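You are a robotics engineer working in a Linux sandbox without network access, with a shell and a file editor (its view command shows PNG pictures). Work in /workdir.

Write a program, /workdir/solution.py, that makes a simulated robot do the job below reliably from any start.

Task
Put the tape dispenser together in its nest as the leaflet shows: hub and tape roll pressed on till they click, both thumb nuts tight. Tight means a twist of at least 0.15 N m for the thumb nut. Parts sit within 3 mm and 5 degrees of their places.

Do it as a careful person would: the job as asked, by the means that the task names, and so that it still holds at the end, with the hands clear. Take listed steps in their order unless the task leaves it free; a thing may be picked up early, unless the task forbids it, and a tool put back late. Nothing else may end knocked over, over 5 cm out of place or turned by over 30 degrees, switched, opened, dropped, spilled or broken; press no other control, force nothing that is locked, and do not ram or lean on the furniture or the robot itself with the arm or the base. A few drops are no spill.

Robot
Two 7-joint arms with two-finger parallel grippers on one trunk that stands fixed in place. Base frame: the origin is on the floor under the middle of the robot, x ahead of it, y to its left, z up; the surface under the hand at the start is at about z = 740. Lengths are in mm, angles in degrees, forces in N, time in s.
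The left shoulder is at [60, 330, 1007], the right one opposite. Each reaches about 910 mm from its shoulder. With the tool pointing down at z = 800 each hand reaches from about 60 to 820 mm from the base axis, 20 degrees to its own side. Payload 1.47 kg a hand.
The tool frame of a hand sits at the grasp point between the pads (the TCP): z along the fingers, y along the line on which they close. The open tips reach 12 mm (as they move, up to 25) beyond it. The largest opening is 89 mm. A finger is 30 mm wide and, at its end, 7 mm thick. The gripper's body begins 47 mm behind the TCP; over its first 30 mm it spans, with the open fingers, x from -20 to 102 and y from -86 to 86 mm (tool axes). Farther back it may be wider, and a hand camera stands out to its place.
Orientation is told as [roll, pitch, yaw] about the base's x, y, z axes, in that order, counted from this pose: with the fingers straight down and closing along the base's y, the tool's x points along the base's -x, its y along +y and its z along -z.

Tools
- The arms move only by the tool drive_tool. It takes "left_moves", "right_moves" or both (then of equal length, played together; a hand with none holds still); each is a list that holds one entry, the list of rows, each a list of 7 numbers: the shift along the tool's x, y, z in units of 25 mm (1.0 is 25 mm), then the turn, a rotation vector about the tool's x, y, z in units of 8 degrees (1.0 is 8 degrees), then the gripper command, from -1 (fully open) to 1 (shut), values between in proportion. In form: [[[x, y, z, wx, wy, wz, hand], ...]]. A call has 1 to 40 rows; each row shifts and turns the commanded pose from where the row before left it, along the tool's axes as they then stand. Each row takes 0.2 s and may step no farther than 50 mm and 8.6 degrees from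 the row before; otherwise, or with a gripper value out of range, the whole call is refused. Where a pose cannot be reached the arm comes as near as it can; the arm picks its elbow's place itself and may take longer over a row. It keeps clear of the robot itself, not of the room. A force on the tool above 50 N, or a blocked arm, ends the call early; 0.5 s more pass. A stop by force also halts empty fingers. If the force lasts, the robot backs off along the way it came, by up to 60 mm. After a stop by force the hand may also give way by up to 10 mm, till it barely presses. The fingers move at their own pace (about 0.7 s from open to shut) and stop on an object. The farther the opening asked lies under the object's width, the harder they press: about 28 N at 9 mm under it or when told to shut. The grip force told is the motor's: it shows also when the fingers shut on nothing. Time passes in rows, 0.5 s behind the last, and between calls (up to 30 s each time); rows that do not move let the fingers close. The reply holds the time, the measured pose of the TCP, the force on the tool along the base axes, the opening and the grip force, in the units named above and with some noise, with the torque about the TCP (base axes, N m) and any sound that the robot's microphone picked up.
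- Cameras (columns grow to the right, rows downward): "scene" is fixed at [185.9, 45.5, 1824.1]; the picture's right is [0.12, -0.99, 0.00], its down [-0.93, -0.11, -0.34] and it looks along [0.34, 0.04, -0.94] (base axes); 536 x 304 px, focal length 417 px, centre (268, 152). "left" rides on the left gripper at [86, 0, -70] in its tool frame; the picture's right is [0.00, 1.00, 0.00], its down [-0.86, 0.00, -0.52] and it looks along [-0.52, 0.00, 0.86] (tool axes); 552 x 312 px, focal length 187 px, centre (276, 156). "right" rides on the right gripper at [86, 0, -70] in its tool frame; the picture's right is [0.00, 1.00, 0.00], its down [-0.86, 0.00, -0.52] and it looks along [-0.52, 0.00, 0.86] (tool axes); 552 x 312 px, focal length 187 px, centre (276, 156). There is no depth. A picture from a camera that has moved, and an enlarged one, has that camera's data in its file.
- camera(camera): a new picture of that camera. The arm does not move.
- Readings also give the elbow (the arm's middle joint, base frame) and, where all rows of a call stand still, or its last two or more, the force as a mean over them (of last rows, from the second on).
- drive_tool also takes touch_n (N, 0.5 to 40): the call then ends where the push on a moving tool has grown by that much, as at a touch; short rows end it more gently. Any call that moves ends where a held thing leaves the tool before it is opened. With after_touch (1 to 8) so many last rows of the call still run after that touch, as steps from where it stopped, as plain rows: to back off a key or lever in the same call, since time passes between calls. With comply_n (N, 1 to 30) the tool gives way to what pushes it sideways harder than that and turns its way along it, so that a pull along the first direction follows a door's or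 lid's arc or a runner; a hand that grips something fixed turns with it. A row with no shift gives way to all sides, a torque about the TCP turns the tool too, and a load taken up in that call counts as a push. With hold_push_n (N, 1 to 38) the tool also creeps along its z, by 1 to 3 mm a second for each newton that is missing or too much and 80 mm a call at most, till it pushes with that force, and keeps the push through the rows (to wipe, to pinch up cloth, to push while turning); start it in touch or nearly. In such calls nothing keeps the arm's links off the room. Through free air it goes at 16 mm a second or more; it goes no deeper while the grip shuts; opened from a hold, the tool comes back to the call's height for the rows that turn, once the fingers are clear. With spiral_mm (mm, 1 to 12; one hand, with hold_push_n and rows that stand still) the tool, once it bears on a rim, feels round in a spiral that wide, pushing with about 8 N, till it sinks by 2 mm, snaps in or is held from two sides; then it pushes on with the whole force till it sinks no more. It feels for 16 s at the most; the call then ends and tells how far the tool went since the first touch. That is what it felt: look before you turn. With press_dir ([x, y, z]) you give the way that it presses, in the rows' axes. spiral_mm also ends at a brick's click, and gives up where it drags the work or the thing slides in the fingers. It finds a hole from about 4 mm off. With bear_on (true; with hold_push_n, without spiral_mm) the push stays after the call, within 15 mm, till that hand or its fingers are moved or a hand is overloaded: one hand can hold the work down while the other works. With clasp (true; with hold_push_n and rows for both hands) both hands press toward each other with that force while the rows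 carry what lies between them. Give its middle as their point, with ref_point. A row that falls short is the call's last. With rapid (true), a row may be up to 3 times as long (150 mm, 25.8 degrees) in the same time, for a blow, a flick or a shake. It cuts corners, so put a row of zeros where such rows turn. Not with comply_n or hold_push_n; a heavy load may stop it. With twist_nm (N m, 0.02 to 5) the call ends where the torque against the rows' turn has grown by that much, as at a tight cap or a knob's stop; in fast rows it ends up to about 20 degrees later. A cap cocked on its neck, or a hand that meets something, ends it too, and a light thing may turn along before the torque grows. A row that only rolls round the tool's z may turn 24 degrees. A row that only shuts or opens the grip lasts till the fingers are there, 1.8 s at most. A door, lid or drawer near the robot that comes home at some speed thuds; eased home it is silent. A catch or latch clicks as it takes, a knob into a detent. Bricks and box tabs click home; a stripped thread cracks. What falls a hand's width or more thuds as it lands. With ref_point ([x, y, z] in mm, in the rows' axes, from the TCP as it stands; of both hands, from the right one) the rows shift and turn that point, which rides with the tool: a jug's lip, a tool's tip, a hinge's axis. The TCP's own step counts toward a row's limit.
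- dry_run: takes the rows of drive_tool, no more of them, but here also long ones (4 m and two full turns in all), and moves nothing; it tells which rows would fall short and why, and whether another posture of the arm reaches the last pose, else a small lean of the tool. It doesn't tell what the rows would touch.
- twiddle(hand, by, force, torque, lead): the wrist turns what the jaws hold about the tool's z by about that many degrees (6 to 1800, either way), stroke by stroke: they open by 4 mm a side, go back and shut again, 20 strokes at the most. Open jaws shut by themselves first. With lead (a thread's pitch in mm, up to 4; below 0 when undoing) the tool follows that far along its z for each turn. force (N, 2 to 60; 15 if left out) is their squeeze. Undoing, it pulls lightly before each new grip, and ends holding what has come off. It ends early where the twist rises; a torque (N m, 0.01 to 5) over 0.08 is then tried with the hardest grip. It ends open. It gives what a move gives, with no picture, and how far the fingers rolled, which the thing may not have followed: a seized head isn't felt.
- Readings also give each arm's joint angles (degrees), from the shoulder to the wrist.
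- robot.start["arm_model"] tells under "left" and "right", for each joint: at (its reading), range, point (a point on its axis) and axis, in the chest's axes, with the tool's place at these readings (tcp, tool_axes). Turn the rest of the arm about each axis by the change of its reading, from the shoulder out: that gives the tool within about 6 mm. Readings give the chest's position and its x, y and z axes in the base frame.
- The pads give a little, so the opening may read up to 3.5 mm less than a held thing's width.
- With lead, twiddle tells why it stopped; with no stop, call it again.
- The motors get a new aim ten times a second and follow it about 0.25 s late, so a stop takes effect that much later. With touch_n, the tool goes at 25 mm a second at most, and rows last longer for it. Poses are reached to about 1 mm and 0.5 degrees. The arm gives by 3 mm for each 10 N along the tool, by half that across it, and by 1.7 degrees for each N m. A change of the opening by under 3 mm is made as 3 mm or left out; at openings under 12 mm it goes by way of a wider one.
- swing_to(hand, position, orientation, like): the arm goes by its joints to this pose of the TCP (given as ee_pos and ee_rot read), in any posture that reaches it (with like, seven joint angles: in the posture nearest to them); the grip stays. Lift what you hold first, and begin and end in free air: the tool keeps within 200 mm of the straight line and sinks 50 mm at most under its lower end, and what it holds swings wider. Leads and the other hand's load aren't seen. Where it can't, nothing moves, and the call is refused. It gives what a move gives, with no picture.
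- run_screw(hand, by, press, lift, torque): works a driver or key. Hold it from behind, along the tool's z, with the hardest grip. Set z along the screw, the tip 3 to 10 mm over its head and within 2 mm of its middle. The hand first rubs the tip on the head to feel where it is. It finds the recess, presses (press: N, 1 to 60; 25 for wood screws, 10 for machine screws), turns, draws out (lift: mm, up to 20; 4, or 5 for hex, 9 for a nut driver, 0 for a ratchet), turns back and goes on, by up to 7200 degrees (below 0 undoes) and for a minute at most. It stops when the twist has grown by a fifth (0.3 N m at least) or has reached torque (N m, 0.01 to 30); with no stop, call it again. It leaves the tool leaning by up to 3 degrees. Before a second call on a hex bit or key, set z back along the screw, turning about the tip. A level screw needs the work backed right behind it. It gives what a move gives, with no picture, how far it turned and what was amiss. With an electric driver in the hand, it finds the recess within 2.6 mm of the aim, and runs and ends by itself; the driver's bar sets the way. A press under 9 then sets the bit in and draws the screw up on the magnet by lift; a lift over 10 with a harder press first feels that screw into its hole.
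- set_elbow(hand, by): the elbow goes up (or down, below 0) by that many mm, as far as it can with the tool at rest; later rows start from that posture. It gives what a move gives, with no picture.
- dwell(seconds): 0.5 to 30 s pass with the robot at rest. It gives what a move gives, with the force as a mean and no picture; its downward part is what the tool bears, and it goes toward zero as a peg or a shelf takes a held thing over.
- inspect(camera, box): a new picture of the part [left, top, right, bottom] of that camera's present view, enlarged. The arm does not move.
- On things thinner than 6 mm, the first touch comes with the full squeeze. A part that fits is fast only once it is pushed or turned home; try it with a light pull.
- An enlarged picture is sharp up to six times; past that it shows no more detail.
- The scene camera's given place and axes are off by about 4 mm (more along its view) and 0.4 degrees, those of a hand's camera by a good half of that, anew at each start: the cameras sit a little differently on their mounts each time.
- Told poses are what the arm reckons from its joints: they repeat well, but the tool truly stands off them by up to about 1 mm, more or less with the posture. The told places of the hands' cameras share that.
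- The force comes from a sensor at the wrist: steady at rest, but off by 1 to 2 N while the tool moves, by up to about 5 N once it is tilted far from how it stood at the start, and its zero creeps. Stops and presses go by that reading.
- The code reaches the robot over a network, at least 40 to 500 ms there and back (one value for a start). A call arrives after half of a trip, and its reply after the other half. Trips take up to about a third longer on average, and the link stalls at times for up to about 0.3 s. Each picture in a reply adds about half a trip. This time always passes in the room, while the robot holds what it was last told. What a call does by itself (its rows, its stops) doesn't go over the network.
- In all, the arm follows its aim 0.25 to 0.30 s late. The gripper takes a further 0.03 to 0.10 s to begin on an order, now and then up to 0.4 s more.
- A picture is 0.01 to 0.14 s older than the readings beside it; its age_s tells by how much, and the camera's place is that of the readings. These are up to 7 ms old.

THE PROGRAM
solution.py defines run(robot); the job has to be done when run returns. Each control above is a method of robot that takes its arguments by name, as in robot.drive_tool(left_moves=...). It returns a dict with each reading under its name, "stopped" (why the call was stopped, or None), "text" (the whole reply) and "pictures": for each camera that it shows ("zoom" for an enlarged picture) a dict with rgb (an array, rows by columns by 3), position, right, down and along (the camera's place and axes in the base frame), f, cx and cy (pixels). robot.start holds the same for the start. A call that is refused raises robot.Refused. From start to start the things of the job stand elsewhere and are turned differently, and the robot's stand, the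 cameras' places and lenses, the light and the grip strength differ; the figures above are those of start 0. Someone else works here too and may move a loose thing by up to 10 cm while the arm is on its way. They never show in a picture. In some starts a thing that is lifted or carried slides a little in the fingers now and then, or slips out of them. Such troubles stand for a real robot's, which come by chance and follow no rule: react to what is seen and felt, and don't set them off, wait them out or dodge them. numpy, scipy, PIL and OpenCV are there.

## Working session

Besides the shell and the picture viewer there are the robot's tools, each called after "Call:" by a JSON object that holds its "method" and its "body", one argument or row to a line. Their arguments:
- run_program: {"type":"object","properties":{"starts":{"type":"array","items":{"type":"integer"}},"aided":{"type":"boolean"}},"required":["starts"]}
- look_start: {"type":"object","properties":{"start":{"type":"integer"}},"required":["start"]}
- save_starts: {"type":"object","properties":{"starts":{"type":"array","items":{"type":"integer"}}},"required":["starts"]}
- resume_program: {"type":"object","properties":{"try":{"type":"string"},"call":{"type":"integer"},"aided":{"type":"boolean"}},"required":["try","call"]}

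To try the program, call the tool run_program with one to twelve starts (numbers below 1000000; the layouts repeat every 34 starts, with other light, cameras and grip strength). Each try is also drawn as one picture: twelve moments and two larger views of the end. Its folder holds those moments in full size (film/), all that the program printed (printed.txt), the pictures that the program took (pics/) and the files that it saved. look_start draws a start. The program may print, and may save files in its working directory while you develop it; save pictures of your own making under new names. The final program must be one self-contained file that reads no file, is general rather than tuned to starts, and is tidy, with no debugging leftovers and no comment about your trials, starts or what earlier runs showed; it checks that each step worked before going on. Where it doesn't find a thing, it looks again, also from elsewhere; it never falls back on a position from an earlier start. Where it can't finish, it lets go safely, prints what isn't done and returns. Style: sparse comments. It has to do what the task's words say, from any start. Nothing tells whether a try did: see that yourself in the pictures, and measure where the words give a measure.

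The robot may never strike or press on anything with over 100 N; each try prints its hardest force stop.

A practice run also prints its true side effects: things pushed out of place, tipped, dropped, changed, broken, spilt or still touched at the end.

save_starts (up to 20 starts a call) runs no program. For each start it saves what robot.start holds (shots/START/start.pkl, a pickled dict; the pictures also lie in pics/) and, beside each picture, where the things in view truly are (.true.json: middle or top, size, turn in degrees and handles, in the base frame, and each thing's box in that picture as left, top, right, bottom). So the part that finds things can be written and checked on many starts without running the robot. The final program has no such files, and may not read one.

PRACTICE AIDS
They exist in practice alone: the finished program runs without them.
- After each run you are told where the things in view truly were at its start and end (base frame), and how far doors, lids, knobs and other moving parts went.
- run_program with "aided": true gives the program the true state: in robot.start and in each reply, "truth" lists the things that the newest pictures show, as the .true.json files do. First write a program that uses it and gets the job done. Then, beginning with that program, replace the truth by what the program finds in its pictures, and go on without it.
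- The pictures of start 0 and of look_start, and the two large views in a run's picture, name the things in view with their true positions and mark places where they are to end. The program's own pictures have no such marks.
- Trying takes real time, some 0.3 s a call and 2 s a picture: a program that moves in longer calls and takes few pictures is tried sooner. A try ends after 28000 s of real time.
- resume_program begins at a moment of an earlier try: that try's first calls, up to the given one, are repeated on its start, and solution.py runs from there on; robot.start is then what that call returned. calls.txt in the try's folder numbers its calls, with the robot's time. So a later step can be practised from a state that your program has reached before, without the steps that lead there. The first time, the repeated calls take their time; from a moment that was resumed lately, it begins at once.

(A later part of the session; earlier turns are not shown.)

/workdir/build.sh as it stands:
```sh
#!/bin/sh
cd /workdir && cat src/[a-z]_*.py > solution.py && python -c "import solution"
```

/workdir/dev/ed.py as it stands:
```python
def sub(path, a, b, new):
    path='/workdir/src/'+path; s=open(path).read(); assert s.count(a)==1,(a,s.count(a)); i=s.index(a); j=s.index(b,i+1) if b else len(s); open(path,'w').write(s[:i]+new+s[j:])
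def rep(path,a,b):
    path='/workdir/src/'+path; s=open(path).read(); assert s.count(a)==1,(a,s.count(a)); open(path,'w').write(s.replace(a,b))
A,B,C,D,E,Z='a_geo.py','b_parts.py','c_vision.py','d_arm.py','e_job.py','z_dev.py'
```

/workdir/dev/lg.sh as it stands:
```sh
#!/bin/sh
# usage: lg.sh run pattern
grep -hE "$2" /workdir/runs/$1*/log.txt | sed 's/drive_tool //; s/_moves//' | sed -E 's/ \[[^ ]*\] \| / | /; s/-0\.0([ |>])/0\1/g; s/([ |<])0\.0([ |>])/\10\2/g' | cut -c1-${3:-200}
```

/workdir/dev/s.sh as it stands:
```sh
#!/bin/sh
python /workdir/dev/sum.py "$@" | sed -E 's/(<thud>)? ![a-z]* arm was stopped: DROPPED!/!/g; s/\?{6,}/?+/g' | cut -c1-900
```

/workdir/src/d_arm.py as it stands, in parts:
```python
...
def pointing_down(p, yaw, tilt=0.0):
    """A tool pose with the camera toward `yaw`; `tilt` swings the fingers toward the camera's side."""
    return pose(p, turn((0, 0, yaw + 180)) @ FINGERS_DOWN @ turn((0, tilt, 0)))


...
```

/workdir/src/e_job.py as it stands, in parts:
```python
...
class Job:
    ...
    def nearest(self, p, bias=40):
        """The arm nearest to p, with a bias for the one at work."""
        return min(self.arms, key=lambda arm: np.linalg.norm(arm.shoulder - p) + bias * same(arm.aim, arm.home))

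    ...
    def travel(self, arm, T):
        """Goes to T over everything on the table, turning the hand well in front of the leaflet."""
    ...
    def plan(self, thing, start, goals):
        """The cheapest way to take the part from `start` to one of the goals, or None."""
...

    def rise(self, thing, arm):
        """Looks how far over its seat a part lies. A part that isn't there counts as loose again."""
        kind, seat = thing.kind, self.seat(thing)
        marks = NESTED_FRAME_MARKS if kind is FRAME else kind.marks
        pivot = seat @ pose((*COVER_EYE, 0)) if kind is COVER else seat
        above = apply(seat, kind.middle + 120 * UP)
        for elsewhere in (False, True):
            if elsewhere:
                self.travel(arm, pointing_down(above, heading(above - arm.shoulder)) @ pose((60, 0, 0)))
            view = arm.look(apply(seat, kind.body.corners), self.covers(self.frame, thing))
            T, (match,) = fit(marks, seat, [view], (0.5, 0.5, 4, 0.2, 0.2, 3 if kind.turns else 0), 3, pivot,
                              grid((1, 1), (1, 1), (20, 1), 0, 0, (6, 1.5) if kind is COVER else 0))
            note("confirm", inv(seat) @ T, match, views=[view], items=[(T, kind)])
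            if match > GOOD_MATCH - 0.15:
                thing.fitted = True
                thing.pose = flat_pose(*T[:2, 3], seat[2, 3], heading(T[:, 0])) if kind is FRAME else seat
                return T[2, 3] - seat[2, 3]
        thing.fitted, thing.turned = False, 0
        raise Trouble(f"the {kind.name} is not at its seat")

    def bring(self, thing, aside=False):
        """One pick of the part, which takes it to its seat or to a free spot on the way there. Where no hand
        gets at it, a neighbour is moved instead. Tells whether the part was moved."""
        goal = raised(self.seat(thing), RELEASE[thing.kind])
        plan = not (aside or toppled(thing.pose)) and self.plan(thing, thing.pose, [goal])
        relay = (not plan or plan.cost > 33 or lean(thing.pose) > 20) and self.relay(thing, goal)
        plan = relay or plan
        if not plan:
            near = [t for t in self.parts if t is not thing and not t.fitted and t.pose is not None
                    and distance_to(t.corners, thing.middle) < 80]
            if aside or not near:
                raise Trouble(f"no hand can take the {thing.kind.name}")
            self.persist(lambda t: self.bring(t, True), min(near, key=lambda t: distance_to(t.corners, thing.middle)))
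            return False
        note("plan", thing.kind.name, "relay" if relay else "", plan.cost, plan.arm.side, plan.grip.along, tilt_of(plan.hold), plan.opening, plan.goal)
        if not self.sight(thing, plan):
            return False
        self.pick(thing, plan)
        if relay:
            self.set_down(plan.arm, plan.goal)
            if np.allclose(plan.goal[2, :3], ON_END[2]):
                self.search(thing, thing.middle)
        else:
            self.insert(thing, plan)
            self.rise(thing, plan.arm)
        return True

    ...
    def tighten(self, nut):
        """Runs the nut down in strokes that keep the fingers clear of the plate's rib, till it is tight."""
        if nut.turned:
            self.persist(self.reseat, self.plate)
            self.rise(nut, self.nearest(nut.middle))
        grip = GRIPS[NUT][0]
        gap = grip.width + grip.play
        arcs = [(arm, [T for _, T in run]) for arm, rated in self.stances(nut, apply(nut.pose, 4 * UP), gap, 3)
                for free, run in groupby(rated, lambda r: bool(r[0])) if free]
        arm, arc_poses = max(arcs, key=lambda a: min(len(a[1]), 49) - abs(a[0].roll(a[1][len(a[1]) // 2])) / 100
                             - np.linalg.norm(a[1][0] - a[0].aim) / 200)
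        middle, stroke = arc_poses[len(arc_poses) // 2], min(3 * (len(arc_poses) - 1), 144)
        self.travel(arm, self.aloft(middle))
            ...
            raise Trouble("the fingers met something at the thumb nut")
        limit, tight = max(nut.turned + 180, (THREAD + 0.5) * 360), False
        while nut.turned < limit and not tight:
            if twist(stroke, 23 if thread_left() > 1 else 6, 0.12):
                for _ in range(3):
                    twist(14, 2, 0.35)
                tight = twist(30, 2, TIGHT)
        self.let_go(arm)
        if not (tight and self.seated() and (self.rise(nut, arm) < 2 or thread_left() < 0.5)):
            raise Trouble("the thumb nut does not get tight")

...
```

Call:
{"method": "run_program", "body": {
  "starts": [136,137,138,139,140,141,142,144,145,146,147,148]
}}

```text
start 136: the program ran to its end; ended at 1057 s after 698 calls; force stops 0; side effects: none; picture: runs/037_start136/film.png
truly, at the start (base frame, mm): dispenser frame middle [442.0, 372.0, 776.0], turned 23.0 degrees; guide sleeve middle [660.0, 329.0, 765.0], turned 39.0 degrees; rubber roller middle [737.0, 173.0, 765.0], turned -19.0 degrees; palm cover middle [714.0, -111.0, 765.0], turned -177.0 degrees; side plate middle [755.0, -233.0, 746.0], turned 87.0 degrees; roll hub middle [448.0, 120.0, 759.0], turned 40.0 degrees; spare tape roll middle [507.0, -72.0, 764.0], turned -115.0 degrees; thumb nut middle [607.0, -115.0, 746.0], turned -11.0 degrees; thumb nut middle [607.0, -63.0, 746.0], turned 28.0 degrees
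truly, at the end (base frame, mm): dispenser frame middle [593.0, 140.0, 788.0], turned -90.0 degrees; guide sleeve middle [545.0, 168.0, 783.0], turned 12.0 degrees; rubber roller middle [556.0, 192.0, 783.0], turned -114.0 degrees; palm cover middle [628.0, 114.0, 783.0], turned -90.0 degrees; side plate middle [594.0, 180.0, 815.0], turned -90.0 degrees; roll hub middle [590.0, 114.0, 777.0], turned 39.0 degrees; spare tape roll middle [590.0, 114.0, 784.0], turned -100.0 degrees; thumb nut middle [557.0, 192.0, 818.0], turned 10.0 degrees; thumb nut middle [631.0, 157.0, 819.0], turned 53.0 degrees
The dispenser is assembled.

start 137: the program ran to its end; ended at 909 s after 626 calls; force stops 1, the hardest at 50 N; side effects: none; picture: runs/037_start137/film.png
truly, at the start (base frame, mm): dispenser frame middle [508.0, 196.0, 776.0], turned 164.0 degrees; guide sleeve middle [731.0, 35.0, 765.0], turned 141.0 degrees; rubber roller middle [727.0, 143.0, 765.0], turned -16.0 degrees; palm cover middle [712.0, -44.0, 765.0], turned -46.0 degrees; side plate middle [751.0, -403.0, 746.0], turned 23.0 degrees; roll hub middle [562.0, -166.0, 759.0], turned -26.0 degrees; spare tape roll middle [425.0, -300.0, 764.0], turned -72.0 degrees; thumb nut middle [730.0, -259.0, 746.0], turned -86.0 degrees; thumb nut middle [571.0, -342.0, 746.0], turned 13.0 degrees
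truly, at the end (base frame, mm): dispenser frame middle [593.0, -9.0, 788.0], turned -90.0 degrees; guide sleeve middle [545.0, 19.0, 783.0], turned -159.0 degrees; rubber roller middle [558.0, 43.0, 783.0], turned 43.0 degrees; palm cover middle [628.0, -36.0, 783.0], turned -90.0 degrees; side plate middle [594.0, 31.0, 815.0], turned -90.0 degrees; roll hub middle [590.0, -35.0, 777.0], turned -27.0 degrees; spare tape roll middle [590.0, -35.0, 784.0], turned -59.0 degrees; thumb nut middle [557.0, 43.0, 818.0], turned -97.0 degrees; thumb nut middle [631.0, 7.0, 819.0], turned 46.0 degrees
The dispenser is assembled.

start 138: the program ran to its end; ended at 1040 s after 676 calls; force stops 0; side effects: none; picture: runs/037_start138/film.png
truly, at the start (base frame, mm): dispenser frame middle [641.0, 434.0, 776.0], turned 40.0 degrees; guide sleeve middle [736.0, 228.0, 765.0], turned 123.0 degrees; rubber roller middle [489.0, 271.0, 765.0], turned 81.0 degrees; palm cover middle [593.0, 275.0, 765.0], turned 84.0 degrees; side plate middle [439.0, 34.0, 746.0], turned -118.0 degrees; roll hub middle [499.0, -133.0, 759.0], turned 23.0 degrees; spare tape roll middle [746.0, -325.0, 764.0], turned 6.0 degrees; thumb nut middle [736.0, -159.0, 746.0], turned -131.0 degrees; thumb nut middle [633.0, -119.0, 746.0], turned 177.0 degrees; plate rest middle [710.0, -80.0, 747.0], turned -90.0 degrees; dispenser leaflet middle [896.0, 156.0, 873.0], turned -92.0 degrees
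truly, at the end (base frame, mm): dispenser frame middle [593.0, 91.0, 788.0], turned -91.0 degrees; guide sleeve middle [545.0, 119.0, 783.0], turned 109.0 degrees; rubber roller middle [557.0, 143.0, 783.0], turned 142.0 degrees; palm cover middle [628.0, 64.0, 783.0], turned -90.0 degrees; side plate middle [594.0, 130.0, 815.0], turned -91.0 degrees; roll hub middle [590.0, 65.0, 777.0], turned 37.0 degrees; spare tape roll middle [590.0, 65.0, 784.0], turned 34.0 degrees; thumb nut middle [558.0, 143.0, 818.0], turned -173.0 degrees; thumb nut middle [631.0, 107.0, 819.0], turned -164.0 degrees
The dispenser is assembled.

start 139: the program ran to its end; ended at 1027 s after 709 calls; force stops 0; side effects: none; picture: runs/037_start139/film.png
truly, at the start (base frame, mm): dispenser frame middle [398.0, 258.0, 776.0], turned -114.0 degrees; guide sleeve middle [552.0, 180.0, 765.0], turned -32.0 degrees; rubber roller middle [740.0, 52.0, 765.0], turned 108.0 degrees; palm cover middle [632.0, 182.0, 765.0], turned 56.0 degrees; side plate middle [579.0, -212.0, 758.0], turned 102.0 degrees; roll hub middle [513.0, -389.0, 759.0], turned -98.0 degrees; spare tape roll middle [430.0, -65.0, 764.0], turned 40.0 degrees; thumb nut middle [411.0, -187.0, 746.0], turned 99.0 degrees; thumb nut middle [660.0, -141.0, 746.0], turned 76.0 degrees; plate rest middle [616.0, -230.0, 747.0], turned -98.0 degrees
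truly, at the end (base frame, mm): dispenser frame middle [593.0, -9.0, 788.0], turned -90.0 degrees; guide sleeve middle [545.0, 19.0, 783.0], turned -48.0 degrees; rubber roller middle [557.0, 43.0, 783.0], turned 2.0 degrees; palm cover middle [629.0, -36.0, 783.0], turned -89.0 degrees; side plate middle [594.0, 31.0, 815.0], turned -90.0 degrees; roll hub middle [590.0, -35.0, 777.0], turned -86.0 degrees; spare tape roll middle [590.0, -35.0, 784.0], turned 38.0 degrees; thumb nut middle [631.0, 8.0, 819.0], turned 108.0 degrees; thumb nut middle [557.0, 43.0, 818.0], turned -55.0 degrees; plate rest middle [615.0, -230.0, 747.0], turned -98.0 degrees
The dispenser is assembled.

start 140: the program ran to its end; ended at 1125 s after 613 calls; force stops 0; side effects: none; picture: runs/037_start140/film.png
truly, at the start (base frame, mm): dispenser frame middle [642.0, 376.0, 776.0], turned -178.0 degrees; guide sleeve middle [508.0, 119.0, 765.0], turned -9.0 degrees; rubber roller middle [459.0, 166.0, 765.0], turned 176.0 degrees; palm cover middle [587.0, 254.0, 765.0], turned -156.0 degrees; side plate middle [681.0, -420.0, 746.0], turned -120.0 degrees; roll hub middle [417.0, -13.0, 759.0], turned 27.0 degrees; spare tape roll middle [410.0, -265.0, 764.0], turned 159.0 degrees; thumb nut middle [616.0, -275.0, 746.0], turned -68.0 degrees; thumb nut middle [745.0, -355.0, 746.0], turned -29.0 degrees; plate rest middle [710.0, -130.0, 747.0], turned -90.0 degrees
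truly, at the end (base frame, mm): dispenser frame middle [593.0, 41.0, 788.0], turned -90.0 degrees; guide sleeve middle [545.0, 68.0, 783.0], turned -7.0 degrees; rubber roller middle [557.0, 93.0, 783.0], turned -159.0 degrees; palm cover middle [628.0, 14.0, 783.0], turned -90.0 degrees; side plate middle [594.0, 81.0, 815.0], turned -90.0 degrees; roll hub middle [590.0, 15.0, 777.0], turned 27.0 degrees; spare tape roll middle [590.0, 15.0, 784.0], turned -172.0 degrees; thumb nut middle [557.0, 93.0, 818.0], turned -89.0 degrees; thumb nut middle [631.0, 58.0, 819.0], turned 19.0 degrees
The dispenser is assembled.

start 141: the program ran to its end; ended at 862 s after 605 calls; force stops 1, the hardest at 50 N; side effects: none; picture: runs/037_start141/film.png
truly, at the start (base frame, mm): dispenser frame middle [520.0, 271.0, 776.0], turned -34.0 degrees; guide sleeve middle [734.0, 177.0, 765.0], turned 175.0 degrees; rubber roller middle [733.0, 302.0, 765.0], turned 75.0 degrees; palm cover middle [709.0, 6.0, 765.0], turned 119.0 degrees; side plate middle [719.0, -212.0, 757.0], turned 68.0 degrees; roll hub middle [444.0, 93.0, 759.0], turned 74.0 degrees; spare tape roll middle [480.0, -321.0, 764.0], turned 106.0 degrees; thumb nut middle [548.0, -203.0, 746.0], turned 177.0 degrees; thumb nut middle [664.0, -310.0, 746.0], turned -72.0 degrees; plate rest middle [665.0, -190.0, 747.0], turned -59.0 degrees
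truly, at the end (base frame, mm): dispenser frame middle [593.0, 41.0, 788.0], turned -90.0 degrees; guide sleeve middle [545.0, 69.0, 783.0], turned 159.0 degrees; rubber roller middle [557.0, 93.0, 783.0], turned -30.0 degrees; palm cover middle [628.0, 14.0, 783.0], turned -90.0 degrees; side plate middle [594.0, 80.0, 815.0], turned -90.0 degrees; roll hub middle [590.0, 15.0, 777.0], turned 74.0 degrees; spare tape roll middle [590.0, 15.0, 784.0], turned 136.0 degrees; thumb nut middle [631.0, 58.0, 819.0], turned -44.0 degrees
The dispenser is assembled.

start 142: the program ran to its end; ended at 1110 s after 671 calls; force stops 0; side effects: none; picture: runs/037_start142/film.png
truly, at the start (base frame, mm): dispenser frame middle [536.0, 366.0, 776.0], turned -23.0 degrees; guide sleeve middle [740.0, 43.0, 765.0], turned 64.0 degrees; rubber roller middle [450.0, -9.0, 765.0], turned 177.0 degrees; palm cover middle [709.0, 183.0, 765.0], turned -125.0 degrees; side plate middle [776.0, -253.0, 752.0], turned 41.0 degrees; roll hub middle [341.0, -30.0, 759.0], turned 150.0 degrees; spare tape roll middle [576.0, -303.0, 764.0], turned -28.0 degrees; thumb nut middle [342.0, -218.0, 746.0], turned 39.0 degrees; thumb nut middle [748.0, -264.0, 746.0], turned -109.0 degrees; plate rest middle [710.0, -130.0, 747.0], turned -90.0 degrees
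truly, at the end (base frame, mm): dispenser frame middle [593.0, 41.0, 788.0], turned -90.0 degrees; guide sleeve middle [545.0, 68.0, 783.0], turned 122.0 degrees; rubber roller middle [557.0, 92.0, 783.0], turned -152.0 degrees; palm cover middle [628.0, 14.0, 783.0], turned -90.0 degrees; side plate middle [594.0, 80.0, 815.0], turned -90.0 degrees; roll hub middle [590.0, 15.0, 777.0], turned 149.0 degrees; spare tape roll middle [590.0, 15.0, 784.0], turned 1.0 degrees; thumb nut middle [557.0, 93.0, 818.0], turned 12.0 degrees; thumb nut middle [631.0, 58.0, 819.0], turned -83.0 degrees
The dispenser is assembled.

start 144: the program ran to its end; ended at 960 s after 663 calls; force stops 0; side effects: none; picture: runs/037_start144/film.png
truly, at the start (base frame, mm): dispenser frame middle [655.0, 170.0, 776.0], turned -179.0 degrees; guide sleeve middle [461.0, 24.0, 765.0], turned -127.0 degrees; rubber roller middle [641.0, 292.0, 765.0], turned 177.0 degrees; palm cover middle [496.0, 124.0, 765.0], turned 178.0 degrees; side plate middle [497.0, -67.0, 753.0], turned 46.0 degrees; roll hub middle [578.0, -251.0, 759.0], turned 177.0 degrees; spare tape roll middle [453.0, -327.0, 764.0], turned 108.0 degrees; thumb nut middle [443.0, -200.0, 746.0], turned -159.0 degrees; thumb nut middle [815.0, -326.0, 746.0], turned -27.0 degrees; plate rest middle [710.0, -230.0, 747.0], turned -90.0 degrees
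truly, at the end (base frame, mm): dispenser frame middle [593.0, -59.0, 788.0], turned -90.0 degrees; guide sleeve middle [545.0, -31.0, 783.0], turned -126.0 degrees; rubber roller middle [557.0, -7.0, 783.0], turned 72.0 degrees; palm cover middle [628.0, -86.0, 783.0], turned -90.0 degrees; side plate middle [594.0, -19.0, 815.0], turned -90.0 degrees; roll hub middle [590.0, -85.0, 777.0], turned 177.0 degrees; spare tape roll middle [590.0, -85.0, 784.0], turned 137.0 degrees; thumb nut middle [631.0, -42.0, 819.0], turned 157.0 degrees; thumb nut middle [557.0, -7.0, 818.0], turned -31.0 degrees
The dispenser is assembled.

start 145: the program ran to its end; ended at 1095 s after 634 calls; force stops 0; side effects: none; picture: runs/037_start145/film.png
truly, at the start (base frame, mm): dispenser frame middle [384.0, 275.0, 776.0], turned 100.0 degrees; guide sleeve middle [726.0, 101.0, 765.0], turned -21.0 degrees; rubber roller middle [702.0, 276.0, 765.0], turned 168.0 degrees; palm cover middle [612.0, 505.0, 765.0], turned 134.0 degrees; side plate middle [678.0, -185.0, 746.0], turned 142.0 degrees; roll hub middle [406.0, 101.0, 759.0], turned 135.0 degrees; spare tape roll middle [464.0, -234.0, 764.0], turned -9.0 degrees; thumb nut middle [497.0, 103.0, 746.0], turned -166.0 degrees; thumb nut middle [737.0, 44.0, 746.0], turned -126.0 degrees; plate rest middle [710.0, -30.0, 747.0], turned -90.0 degrees
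truly, at the end (base frame, mm): dispenser frame middle [593.0, 141.0, 788.0], turned -90.0 degrees; guide sleeve middle [546.0, 169.0, 783.0], turned 14.0 degrees; rubber roller middle [558.0, 193.0, 783.0], turned -99.0 degrees; palm cover middle [628.0, 114.0, 783.0], turned -90.0 degrees; side plate middle [594.0, 180.0, 815.0], turned -90.0 degrees; roll hub middle [590.0, 115.0, 777.0], turned 135.0 degrees; spare tape roll middle [590.0, 115.0, 784.0], turned 21.0 degrees; thumb nut middle [631.0, 158.0, 819.0], turned 152.0 degrees; thumb nut middle [557.0, 193.0, 818.0], turned -119.0 degrees
The dispenser is assembled.

start 146: the program ran to its end; ended at 903 s after 605 calls; force stops 0; side effects: none; picture: runs/037_start146/film.png
truly, at the start (base frame, mm): dispenser frame middle [416.0, 262.0, 776.0], turned -143.0 degrees; guide sleeve middle [556.0, 239.0, 765.0], turned 126.0 degrees; rubber roller middle [731.0, 214.0, 765.0], turned -168.0 degrees; palm cover middle [726.0, 89.0, 765.0], turned 161.0 degrees; side plate middle [364.0, -199.0, 746.0], turned 56.0 degrees; roll hub middle [495.0, -119.0, 759.0], turned 26.0 degrees; spare tape roll middle [584.0, -340.0, 764.0], turned 0.0 degrees; thumb nut middle [748.0, -318.0, 746.0], turned 178.0 degrees; thumb nut middle [598.0, -257.0, 746.0], turned -106.0 degrees; plate rest middle [710.0, -130.0, 747.0], turned -90.0 degrees
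truly, at the end (base frame, mm): dispenser frame middle [593.0, 41.0, 788.0], turned -90.0 degrees; guide sleeve middle [545.0, 68.0, 783.0], turned 113.0 degrees; rubber roller middle [557.0, 93.0, 783.0], turned 103.0 degrees; palm cover middle [628.0, 14.0, 783.0], turned -90.0 degrees; side plate middle [594.0, 81.0, 815.0], turned -90.0 degrees; roll hub middle [590.0, 15.0, 777.0], turned 41.0 degrees; spare tape roll middle [590.0, 15.0, 784.0], turned 31.0 degrees; thumb nut middle [631.0, 58.0, 819.0], turned -136.0 degrees; thumb nut middle [557.0, 93.0, 818.0], turned -131.0 degrees
The dispenser is assembled.

start 147: the program ran to its end; ended at 918 s after 629 calls; force stops 0; side effects: none; picture: runs/037_start147/film.png
truly, at the start (base frame, mm): dispenser frame middle [599.0, 468.0, 776.0], turned 41.0 degrees; guide sleeve middle [516.0, 264.0, 765.0], turned -70.0 degrees; rubber roller middle [388.0, 252.0, 765.0], turned 14.0 degrees; palm cover middle [724.0, 306.0, 765.0], turned 103.0 degrees; side plate middle [596.0, -82.0, 746.0], turned -108.0 degrees; roll hub middle [760.0, -235.0, 759.0], turned -155.0 degrees; spare tape roll middle [459.0, -177.0, 764.0], turned -153.0 degrees; thumb nut middle [458.0, 20.0, 746.0], turned 87.0 degrees; thumb nut middle [731.0, -5.0, 746.0], turned 179.0 degrees
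truly, at the end (base frame, mm): dispenser frame middle [593.0, 91.0, 788.0], turned -90.0 degrees; guide sleeve middle [545.0, 119.0, 783.0], turned -88.0 degrees; rubber roller middle [556.0, 142.0, 783.0], turned -75.0 degrees; palm cover middle [627.0, 64.0, 783.0], turned -90.0 degrees; side plate middle [594.0, 130.0, 815.0], turned -89.0 degrees; roll hub middle [590.0, 64.0, 777.0], turned -125.0 degrees; spare tape roll middle [590.0, 64.0, 784.0], turned -137.0 degrees; thumb nut middle [631.0, 108.0, 819.0], turned 83.0 degrees; thumb nut middle [557.0, 142.0, 818.0], turned 169.0 degrees
The dispenser is assembled.

start 148: the program ran to its end; ended at 985 s after 655 calls; force stops 0; side effects: none; picture: runs/037_start148/film.png
truly, at the start (base frame, mm): dispenser frame middle [494.0, 156.0, 776.0], turned -164.0 degrees; guide sleeve middle [608.0, 168.0, 765.0], turned -22.0 degrees; rubber roller middle [771.0, 219.0, 765.0], turned 156.0 degrees; palm cover middle [735.0, 59.0, 765.0], turned 91.0 degrees; side plate middle [711.0, -286.0, 754.0], turned -134.0 degrees; roll hub middle [612.0, -443.0, 759.0], turned 62.0 degrees; spare tape roll middle [414.0, -484.0, 764.0], turned -85.0 degrees; thumb nut middle [469.0, -272.0, 746.0], turned -102.0 degrees; thumb nut middle [545.0, -272.0, 746.0], turned 157.0 degrees
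truly, at the end (base frame, mm): dispenser frame middle [593.0, -59.0, 788.0], turned -91.0 degrees; guide sleeve middle [545.0, -31.0, 783.0], turned -37.0 degrees; rubber roller middle [558.0, -7.0, 783.0], turned 50.0 degrees; palm cover middle [628.0, -86.0, 783.0], turned -90.0 degrees; side plate middle [594.0, -19.0, 815.0], turned -91.0 degrees; roll hub middle [590.0, -85.0, 777.0], turned 91.0 degrees; spare tape roll middle [590.0, -85.0, 784.0], turned -40.0 degrees; thumb nut middle [631.0, -43.0, 819.0], turned -166.0 degrees
The dispenser is assembled.
```

```bash
cd /workdir/dev && ./s.sh 037; grep -h "# seated" ../runs/037*/log.txt | sed -E 's/.*> ([0-9.]+) (\[.*\]).*/\1/' | tr '\n' ' '; cat sum.py
```

```text
037:136  FRAMEl..@ HUBr. ROLLl. SLEEVEl. ROLLERl[z12 p0 m0.9]. COVERr10..(2.9)(-0.2) PLATE*r PLATEl. NUTl. 1963 2176 2191 2204 NUTl !fingers missed thumb nut!?{0.84 z740} NUTl. 2142 2184(-3.5)(-0.1)
037:137  FRAMEr. HUBr.<FORCE> ROLLr. SLEEVEl10. ROLLERl. COVERl10.(4.5)(-0.3) PLATEr. NUTr !fingers missed thumb nut!?{0.80 z740} NUTr10. 2173 2214 NUTr. 2152 2192(-3.5)(0.1)
037:138  FRAMEl. HUBr. ROLLr. SLEEVEl. ROLLERl.[conf0.58] COVERl[z3 p-0 m0.9].(2.9)(-0.5) PLATEl. NUTr. 2204 2207 2209 2212 2213[conf0.00] !right arm fell short! 2214 2217 2219 2220 2221 NUTr10. 2138 2198(-3.8)(-0.0)
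037:139  FRAMEl. HUBr. ROLLr. SLEEVEl. ROLLERl10..@ COVERl.(2.3)(-1.1) PLATEr. NUTr<thud> !held thing left tool!?{0.79 z740} NUTr10 NUT*r117 NUT*r27 NUTl.@ 2193 2195 2197 2199 2201 NUTl. 2141 2182(-2.5)(-2.0)(0.4)
037:140  FRAMEl. HUBr. ROLLr. SLEEVEl. ROLLERr. COVERl.(3.5)(0.1) PLATEr. NUTr. 2188 2199 2209 2218 2223 NUTr. 2134 2176(-3.3)(-0.9)
037:141  FRAMEl. HUBr.<FORCE> ROLLr. SLEEVEl. ROLLERl.. COVERl.(0.8) PLATEr PLATEr10. NUTr. 2171 2179 2188 2197 2200 NUTr. 2159 2200(-3.3)(-0.2)
037:142  FRAMEl. HUBr. ROLLr. SLEEVEl10. ROLLERr.. COVERl.(1.8)(-1.8)(-0.6) PLATE*r10 PLATE*r28 PLATEr. NUTr. 2171 2173 2175 2176 2177 NUTr. 1940 2161 2203(-4.3)(-0.7)
037:144  FRAMEl. HUBr. ROLLr. SLEEVEl. ROLLERl.. COVERr.(2.3)(-0.0) PLATEl. NUTr20. 1692 2181 2191 2200 2209 2213 NUTr. 1959 2136 2178(-3.2)(-0.1)
037:145  FRAME*l FRAMEl. HUBr. ROLLr. SLEEVEl10. ROLLERl !fingers missed rubber roller!?{0.92 z740} ROLLERl..@[conf0.56] COVERl.(1.1) PLATEr10[z3 p-5 m0.8]. NUTl10. 2183 2196 2208 2220 2222 NUTl.@ 2146 2188(-2.9)(0.4)
037:146  FRAMEl.@ HUBr. ROLLr. SLEEVEl. ROLLERl.. COVERl..(0.7) PLATEr. NUTr. 2169 2210 NUTr. 2144 2186(-3.4)(-0.6)
037:147  FRAMEl. HUBr10. ROLLr. SLEEVEl. ROLLERl.. COVERl.(0.9) PLATEl. NUTl10. 1996 2168 2209 NUTl. 1938 2152 2193(-3.2)(-0.9)
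037:148  FRAMEl. HUBr. ROLLr. SLEEVEl. ROLLERl10. COVER*l10 COVERr..(4.8)(-1.2) PLATEr10. NUTr. 2177 2216 NUTr. 2036 2150 2198(-3.5)(0.1)
0.99 0.95 0.94 0.88 1.03 1.11 1.06 1.09 1.08 0.85 1.06 1.20 1.63 1.61 1.84 1.23 1.13 0.92 1.19 0.88 0.72 0.84 0.80 1.35 1.33 1.06 import re,sys,glob
for f in sorted(sum([glob.glob(f'/workdir/runs/{a}*/log.txt') for a in sys.argv[1:]],[]),key=lambda f:(f[14:17],int(f[23:-8]))):
    out=''
    for l in open(f):
        a=l.split()
        if l.startswith('# plan'):
            m=re.match(r'# plan (.*?) (relay|flip|) ([\d.]+) (\w+) \S+ ([\d.]+)',l); out+=' '+m[1].split()[-1].upper()+('*' if m[2] else '')+m[4][0]+('%.0f'%float(m[5]) if float(m[5])>1 else '')
        elif l.startswith('# TROUBLE'): out+=' !'+re.sub(r'the |; the comm.*|.* arm was stopped: stopped in row \d+ \(\w+ hand\): ','',l[10:].strip())+'!'
        elif l.startswith('# search'): out+='?'
        elif l.startswith('# examine'): out+='{%s z%.0f}'%(lambda m:(m[1],float(m[2])))(re.search(r' (-?[\d.]+) <\S+ \S+ ([\d.]+)',l))
        elif l.startswith('# Lost'): out+=' ###'+l[2:90].strip()
        elif l.startswith('# down'): out+='.'
        elif l.startswith('# spiral'): out+='@'
        elif l.startswith('# cover'): out+='(%s)'%re.search(r'(\S+)>',l)[1]
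        elif l.startswith('# stroke') and a[4]=='False': out+=' %.0f'%float(a[2])
        elif l.startswith('# in hand'):
            v=[float(x) for x in re.findall(r'-?[\d.]+',l)[:7]]
            if abs(v[2])>2.2 or abs(v[4])>2 or v[6]<0.6: out+='[z%.0f p%.0f m%.1f]'%(v[2],v[4],v[6])
        elif l.startswith('# confirm'):
            v=[float(x) for x in re.findall(r'-?[\d.]+',l)[:7]]
            if v[6]<0.6: out+='[conf%.2f]'%v[6]
        elif re.match(r'\S*(Error|Lost|Trouble|Refused)',l): out+=' ###'+l.strip()[:90]
        if 'heard' in l and 'snap' not in l and l[0]!='#': out+='<%s>'%re.search(r'heard: (\w+)',l)[1]
        if 'passed its limit' in l and l[0]!='#': out+='<FORCE>'
    print(f[14:-8].replace('_start',':'),out)
```

```bash
cd /workdir && n=$(grep -n "fell short" runs/037_start138/log.txt | head -1 | cut -d: -f1); sed -n $((n-14)),$((n+16))p runs/037_start138/log.txt | cut -c1-420; grep -h "# confirm" runs/037*/log.txt | grep -E "\|-?0.0 -?0.0 -?0.0>" | wc -l; grep -hA3 "# seated" runs/037*/log.txt | grep confirm | sed -E 's/.* (\S+)\|.*> (\S+).*/\1:\2/' | tr '\n' ' '
```

```text
484 drive_tool right_moves=6 -> t=722.7 [557.0,142.6,864.8] [-0.1,0.2,-160.1] [0.3,0.4,-0.7] [-0.05,0.05,-0.03] 26.4 [38.0,51.2,10.3,58.5,-8.4,70.8,27.3] | 
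485 drive_tool right_moves=1 -> t=724.0 [556.9,142.6,864.7] [-0.1,0.2,-159.7] [0.7,0.2,-0.3] [-0.02,0.12,-0.02] 88.8 [37.9,51.2,10.4,58.5,-8.5,70.8,26.9] | 
486 drive_tool right_moves=17 -> t=728.2 [383.0,-451.3,1039.6] [-0.1,0.1,-179.6] [0.1,0.4,-0.5] [-0.06,0.02,-0.02] 88.8 [0.4,-27.6,-16.9,129.9,-7.8,76.7,-13.3] | 
487 drive_tool left_moves=11 -> t=731.1 [535.7,115.3,900.3] [0.0,14.9,155.7] [0.4,0.4,-0.7] [-0.07,0.02,-0.04] 88.8 [19.3,5.5,5.0,127.0,-0.9,32.6,0.7] | 
488 inspect camera=left box=[46 0 484 247] -> t=None  | 
489 drive_tool left_moves=5 -> t=733.1 [539.3,42.3,900.2] [-0.1,14.8,149.0] [0.5,0.3,-0.7] [-0.05,0.05,-0.03] 88.8 [23.1,12.0,8.1,118.6,-3.0,34.8,2.1] | 
490 inspect camera=left box=[0 0 483 273] -> t=None  | 
491 drive_tool left_moves=6 -> t=735.2 [531.9,187.5,900.8] [0.0,15.3,163.1] [0.2,0.4,-0.7] [-0.06,0.0,-0.04] 88.8 [15.1,0.2,1.7,133.5,0.0,31.0,-0.2] | 
492 inspect camera=left box=[124 0 527 228] -> t=None  | 
# seated <-1.3 -0.7 -0.1|0.0 0.0 0.5> <0.1 0.5 0.8|0.2 -0.3 -0.2> 1.03 [0.90 0.92 0.91] @44
493 inspect camera=right box=[0 0 92 52] -> t=None  | 
# confirm <0.0 0.0 0.0|-0.0 0.0 0.0> 0.00 @45
494 drive_tool left_moves=10 -> t=740.0 [379.3,449.7,1040.4] [0.1,0.3,-180.0] [0.4,0.0,-0.6] [0.02,0.06,-0.02] 88.8 [-0.1,-28.5,-16.5,130.6,-7.8,76.8,-12.8] | 
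495 drive_tool right_moves=17 -> t=744.5 [583.7,131.5,946.9] [0.1,0.1,-139.8] [0.4,0.1,-0.4] [-0.01,0.07,-0.03] 88.8 [39.6,63.6,9.4,22.2,-8.5,94.3,2.9] | right hand out of reach, approached as far as the arm can: row 14 (row 14: the arm is stretched; short by 17.0 mm and 1.0 degrees)
# TROUBLE the right arm fell short 
496 drive_tool right_moves=16 -> t=749.3 [379.9,-449.6,1038.6] [0.0,-0.2,-179.8] [1.0,0.5,-0.3] [-0.07,0.15,-0.03] 88.8 [-0.9,-27.9,-15.7,130.4,-7.5,76.9,-13.3] | 
497 drive_tool left_moves=11 -> t=752.2 [535.7,115.3,900.4] [0.1,14.9,155.9] [0.3,0.3,-0.5] [-0.05,0.04,-0.03] 88.8 [19.0,5.5,5.3,127.1,-0.9,32.6,0.8] | 
498 inspect camera=left box=[46 0 483 247] -> t=None  | 
499 drive_tool left_moves=5 -> t=754.2 [538.7,42.2,900.5] [0.0,15.2,148.9] [0.2,0.4,-0.7] [-0.07,0.0,-0.03] 88.8 [22.8,11.7,8.5,119.2,-2.9,34.1,2.0] | 
500 inspect camera=left box=[0 0 485 274] -> t=None  | 
501 drive_tool left_moves=6 -> t=756.4 [532.2,187.5,900.3] [0.1,15.0,163.6] [0.4,-0.1,-0.6] [0.01,0.03,-0.01] 88.8 [14.8,0.4,2.0,133.3,0.0,31.2,0.4] | 
502 inspect camera=left box=[124 0 527 228] -> t=None  | 
# seated <-1.1 -0.4 -0.1|0.0 0.0 0.5> <0.0 0.4 0.9|0.1 -0.2 -0.1> 1.11 [0.91 0.92 0.91] @46
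503 inspect camera=left box=[270 111 362 163] -> t=None  | 
# confirm <-1.2 0.7 1.6|-0.0 -0.0 0.0> 0.73 @47
504 drive_tool left_moves=5 -> t=760.3 [557.1,142.4,852.3] [0.2,0.2,168.4] [0.4,0.1,-0.5] [0.0,0.07,-0.01] 88.8 [17.4,19.2,3.4,112.1,-1.3,48.5,9.9] | 
505 drive_tool left_moves=7 touch_n=10 -> t=762.4 [556.8,142.3,870.6] [0.2,0.1,-161.7] [0.4,0.1,-0.6] [-0.01,0.06,-0.01] 28.8 [21.2,17.5,-0.6,111.1,0.4,51.1,38.8] | 
506 drive_tool left_moves=2 -> t=763.5 [557.1,142.2,867.1] [0.2,0.1,-161.7] [0.3,0.2,-0.4] [-0.03,0.05,-0.01] 28.8 [21.1,17.9,-0.5,111.3,0.4,50.6,38.7] | 
507 drive_tool left_moves=2 -> t=764.6 [557.0,142.3,864.1] [0.2,0.1,-161.7] [0.5,0.0,-0.3] [0.01,0.08,-0.01] 28.8 [21.1,18.1,-0.5,111.5,0.4,50.2,38.7] | 
508 drive_tool left_moves=2 -> t=765.7 [557.2,142.3,862.1] [0.2,0.1,-161.7] [0.4,0.0,-0.4] [0.0,0.06,-0.02] 28.8 [21.1,18.3,-0.5,111.6,0.4,49.9,38.7] | 
# settled [-0.00 0.06 -0.00] [0.48 0.24 0.00]
70
1.9:0.84 2.0:0.82 1.7:0.75 2.5:0.80 0.0:0.00 1.6:0.73 1.7:0.72 1.6:0.74 1.3:0.75 1.9:0.77 1.3:0.78 2.2:0.84 2.2:0.77 2.4:0.82 1.9:0.76 2.4:0.82 0.6:0.78 1.5:0.84 1.7:0.69 2.4:0.70 0.7:0.72 0.9:0.79 2.2:0.81 2.5:0.79 1.8:0.77 2.3:0.84 
```

```bash
cd /workdir/dev && cat > /tmp/e.py <<'E'
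from ed import *
rep(E,'''    def rise(self, thing, arm):''','''    def rise(self, thing):''')
rep(E,'''            if elsewhere:
                self.travel(arm, pointing_down(above,''','''            arm = self.nearest(above, 0 if elsewhere else 1000)
            if elsewhere:
                self.travel(arm, pointing_down(above,''')
rep(E,'self.rise(thing, plan.arm)','self.rise(thing)')
rep(E,'self.rise(nut, self.nearest(nut.middle))','self.rise(nut)')
rep(E,'self.rise(nut, arm)','self.rise(nut)')
E
PYTHONPATH=. python /tmp/e.py && cd .. && ./build.sh; cd dev; ./lg.sh 037_start145 '^# (plan|down|spiral|confirm|TROUBLE|sight|examine|in hand)' 150 | sed -n '/rubber/,/palm/p' | head -30; ./lg.sh 037_start137 'passed its limit|hold_push|pressed|heard' 330 | head -14
```

```text
# plan rubber roller  4.20 left 0 0.00 46 <556.7 192.5 757.7|0 0 60.2>
# sight rubber roller <702.5 275.5 739.8|0 0 0> <1.4 -0.4 -0.2|0 0 0> [0.90 0.88] @22
# TROUBLE the fingers missed the rubber roller 
# examine rubber roller 0.92 <711.7 219.3 740.0|0 0.0 -1.6> @24
# plan rubber roller  4.25 left 0 0.00 46 <556.7 192.5 757.7|0 0 60.2>
# sight rubber roller <711.7 219.0 739.8|0 0 -31.6> <0.2 -0.2 -0.2|0 0 0> [0.87 0.84] @25
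# in hand <-0.5 0.7 -0.4|0.7 -0.1 0> 0.81 28.00 @26
# in hand <0 0 0.1|0 0 0> 0.80 28.00 @28
# down <0.3 -0.9 50.4|-0.1 -0.1 -0.1> [-0.20 0.40 -0.10]
# down <0.5 -1.1 49.5|-0.1 -0.1 -0.1> [-0.20 0.30 -0.10]
# spiral <0.7 -1.1 0.2|0.4 0 -0.1> [-0.30 0.20 0.50]
# confirm <0.2 1.1 0.5|-0.2 -0.1 0> 0.56 @29
# plan palm cover  9.60 left 170 0.00 22.70 <628.3 114.7 767.7|0 0.0 -89.7>
110 right=6 hold_push_n=8 bear_on=True -> t=173.9 [591.1,-34.7,821.8] [0.0,0.0,-151.1] [-0.3,0.2,8.1] [-0.04,-0.02,0.0] 0 | 
111 right=6 hold_push_n=14 bear_on=True -> t=175.8 [591.0,-34.7,821.7] [-0.1,0.3,-151.1] [-0.2,0.5,14.0] [-0.06,0.04,0.0] 0 | 
112 right=5 hold_push_n=20 bear_on=True -> t=177.4 [591.1,-34.6,821.6] [-0.1,0.0,-151.1] [0.3,-0.6,20.0] [-0.03,-0.02,0.0] 0 | 
113 right=5 hold_push_n=25 bear_on=True -> t=179.0 [591.0,-34.6,821.6] [-0.1,0.2,-151.1] [-0.1,0.2,24.9] [-0.07,0.08,-0.01] 0 | 
114 right=5 hold_push_n=30 bear_on=True -> t=180.6 [591.1,-34.6,821.5] [-0.1,0.2,-151.1] [-0.8,-0.7,30.1] [-0.05,0.07,-0.01] 0 | 
115 right=5 hold_push_n=34 bear_on=True -> t=182.1 [589.4,-36.0,821.5] [-0.1,0.1,-151.0] [-0.3,-0.1,0.9] [0.02,0.0,0.0] 0 | heard: snap / stopped in row 5 (right hand): the force on the tool passed its limit at 50 N (the readings are from after the stop); the commanded pose is now the measured one
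# pressed True 1.34
152 right=6 hold_push_n=8 bear_on=True -> t=231.5 [590.8,-34.8,821.2] [-0.1,0.0,-151.1] [0.6,0.0,8.5] [-0.04,0.06,0.01] 89.3 | 
153 right=5 hold_push_n=14 bear_on=True -> t=233.1 [590.8,-34.8,821.1] [-0.1,0.3,-151.2] [0.3,-0.4,13.4] [-0.07,0.1,0.0] 89.3 | 
154 right=6 hold_push_n=20 bear_on=True -> t=234.9 [591.0,-34.6,820.9] [0.0,0.3,-150.7] [-0.2,-0.6,20.6] [-0.02,0.16,0.0] 89.3 | 
155 right=5 hold_push_n=25 bear_on=True -> t=236.6 [591.1,-34.7,820.1] [0.1,-0.1,-150.7] [-1.0,-1.6,24.6] [-0.01,0.08,0.01] 89.3 | heard: snap
# pressed True 2.79
```

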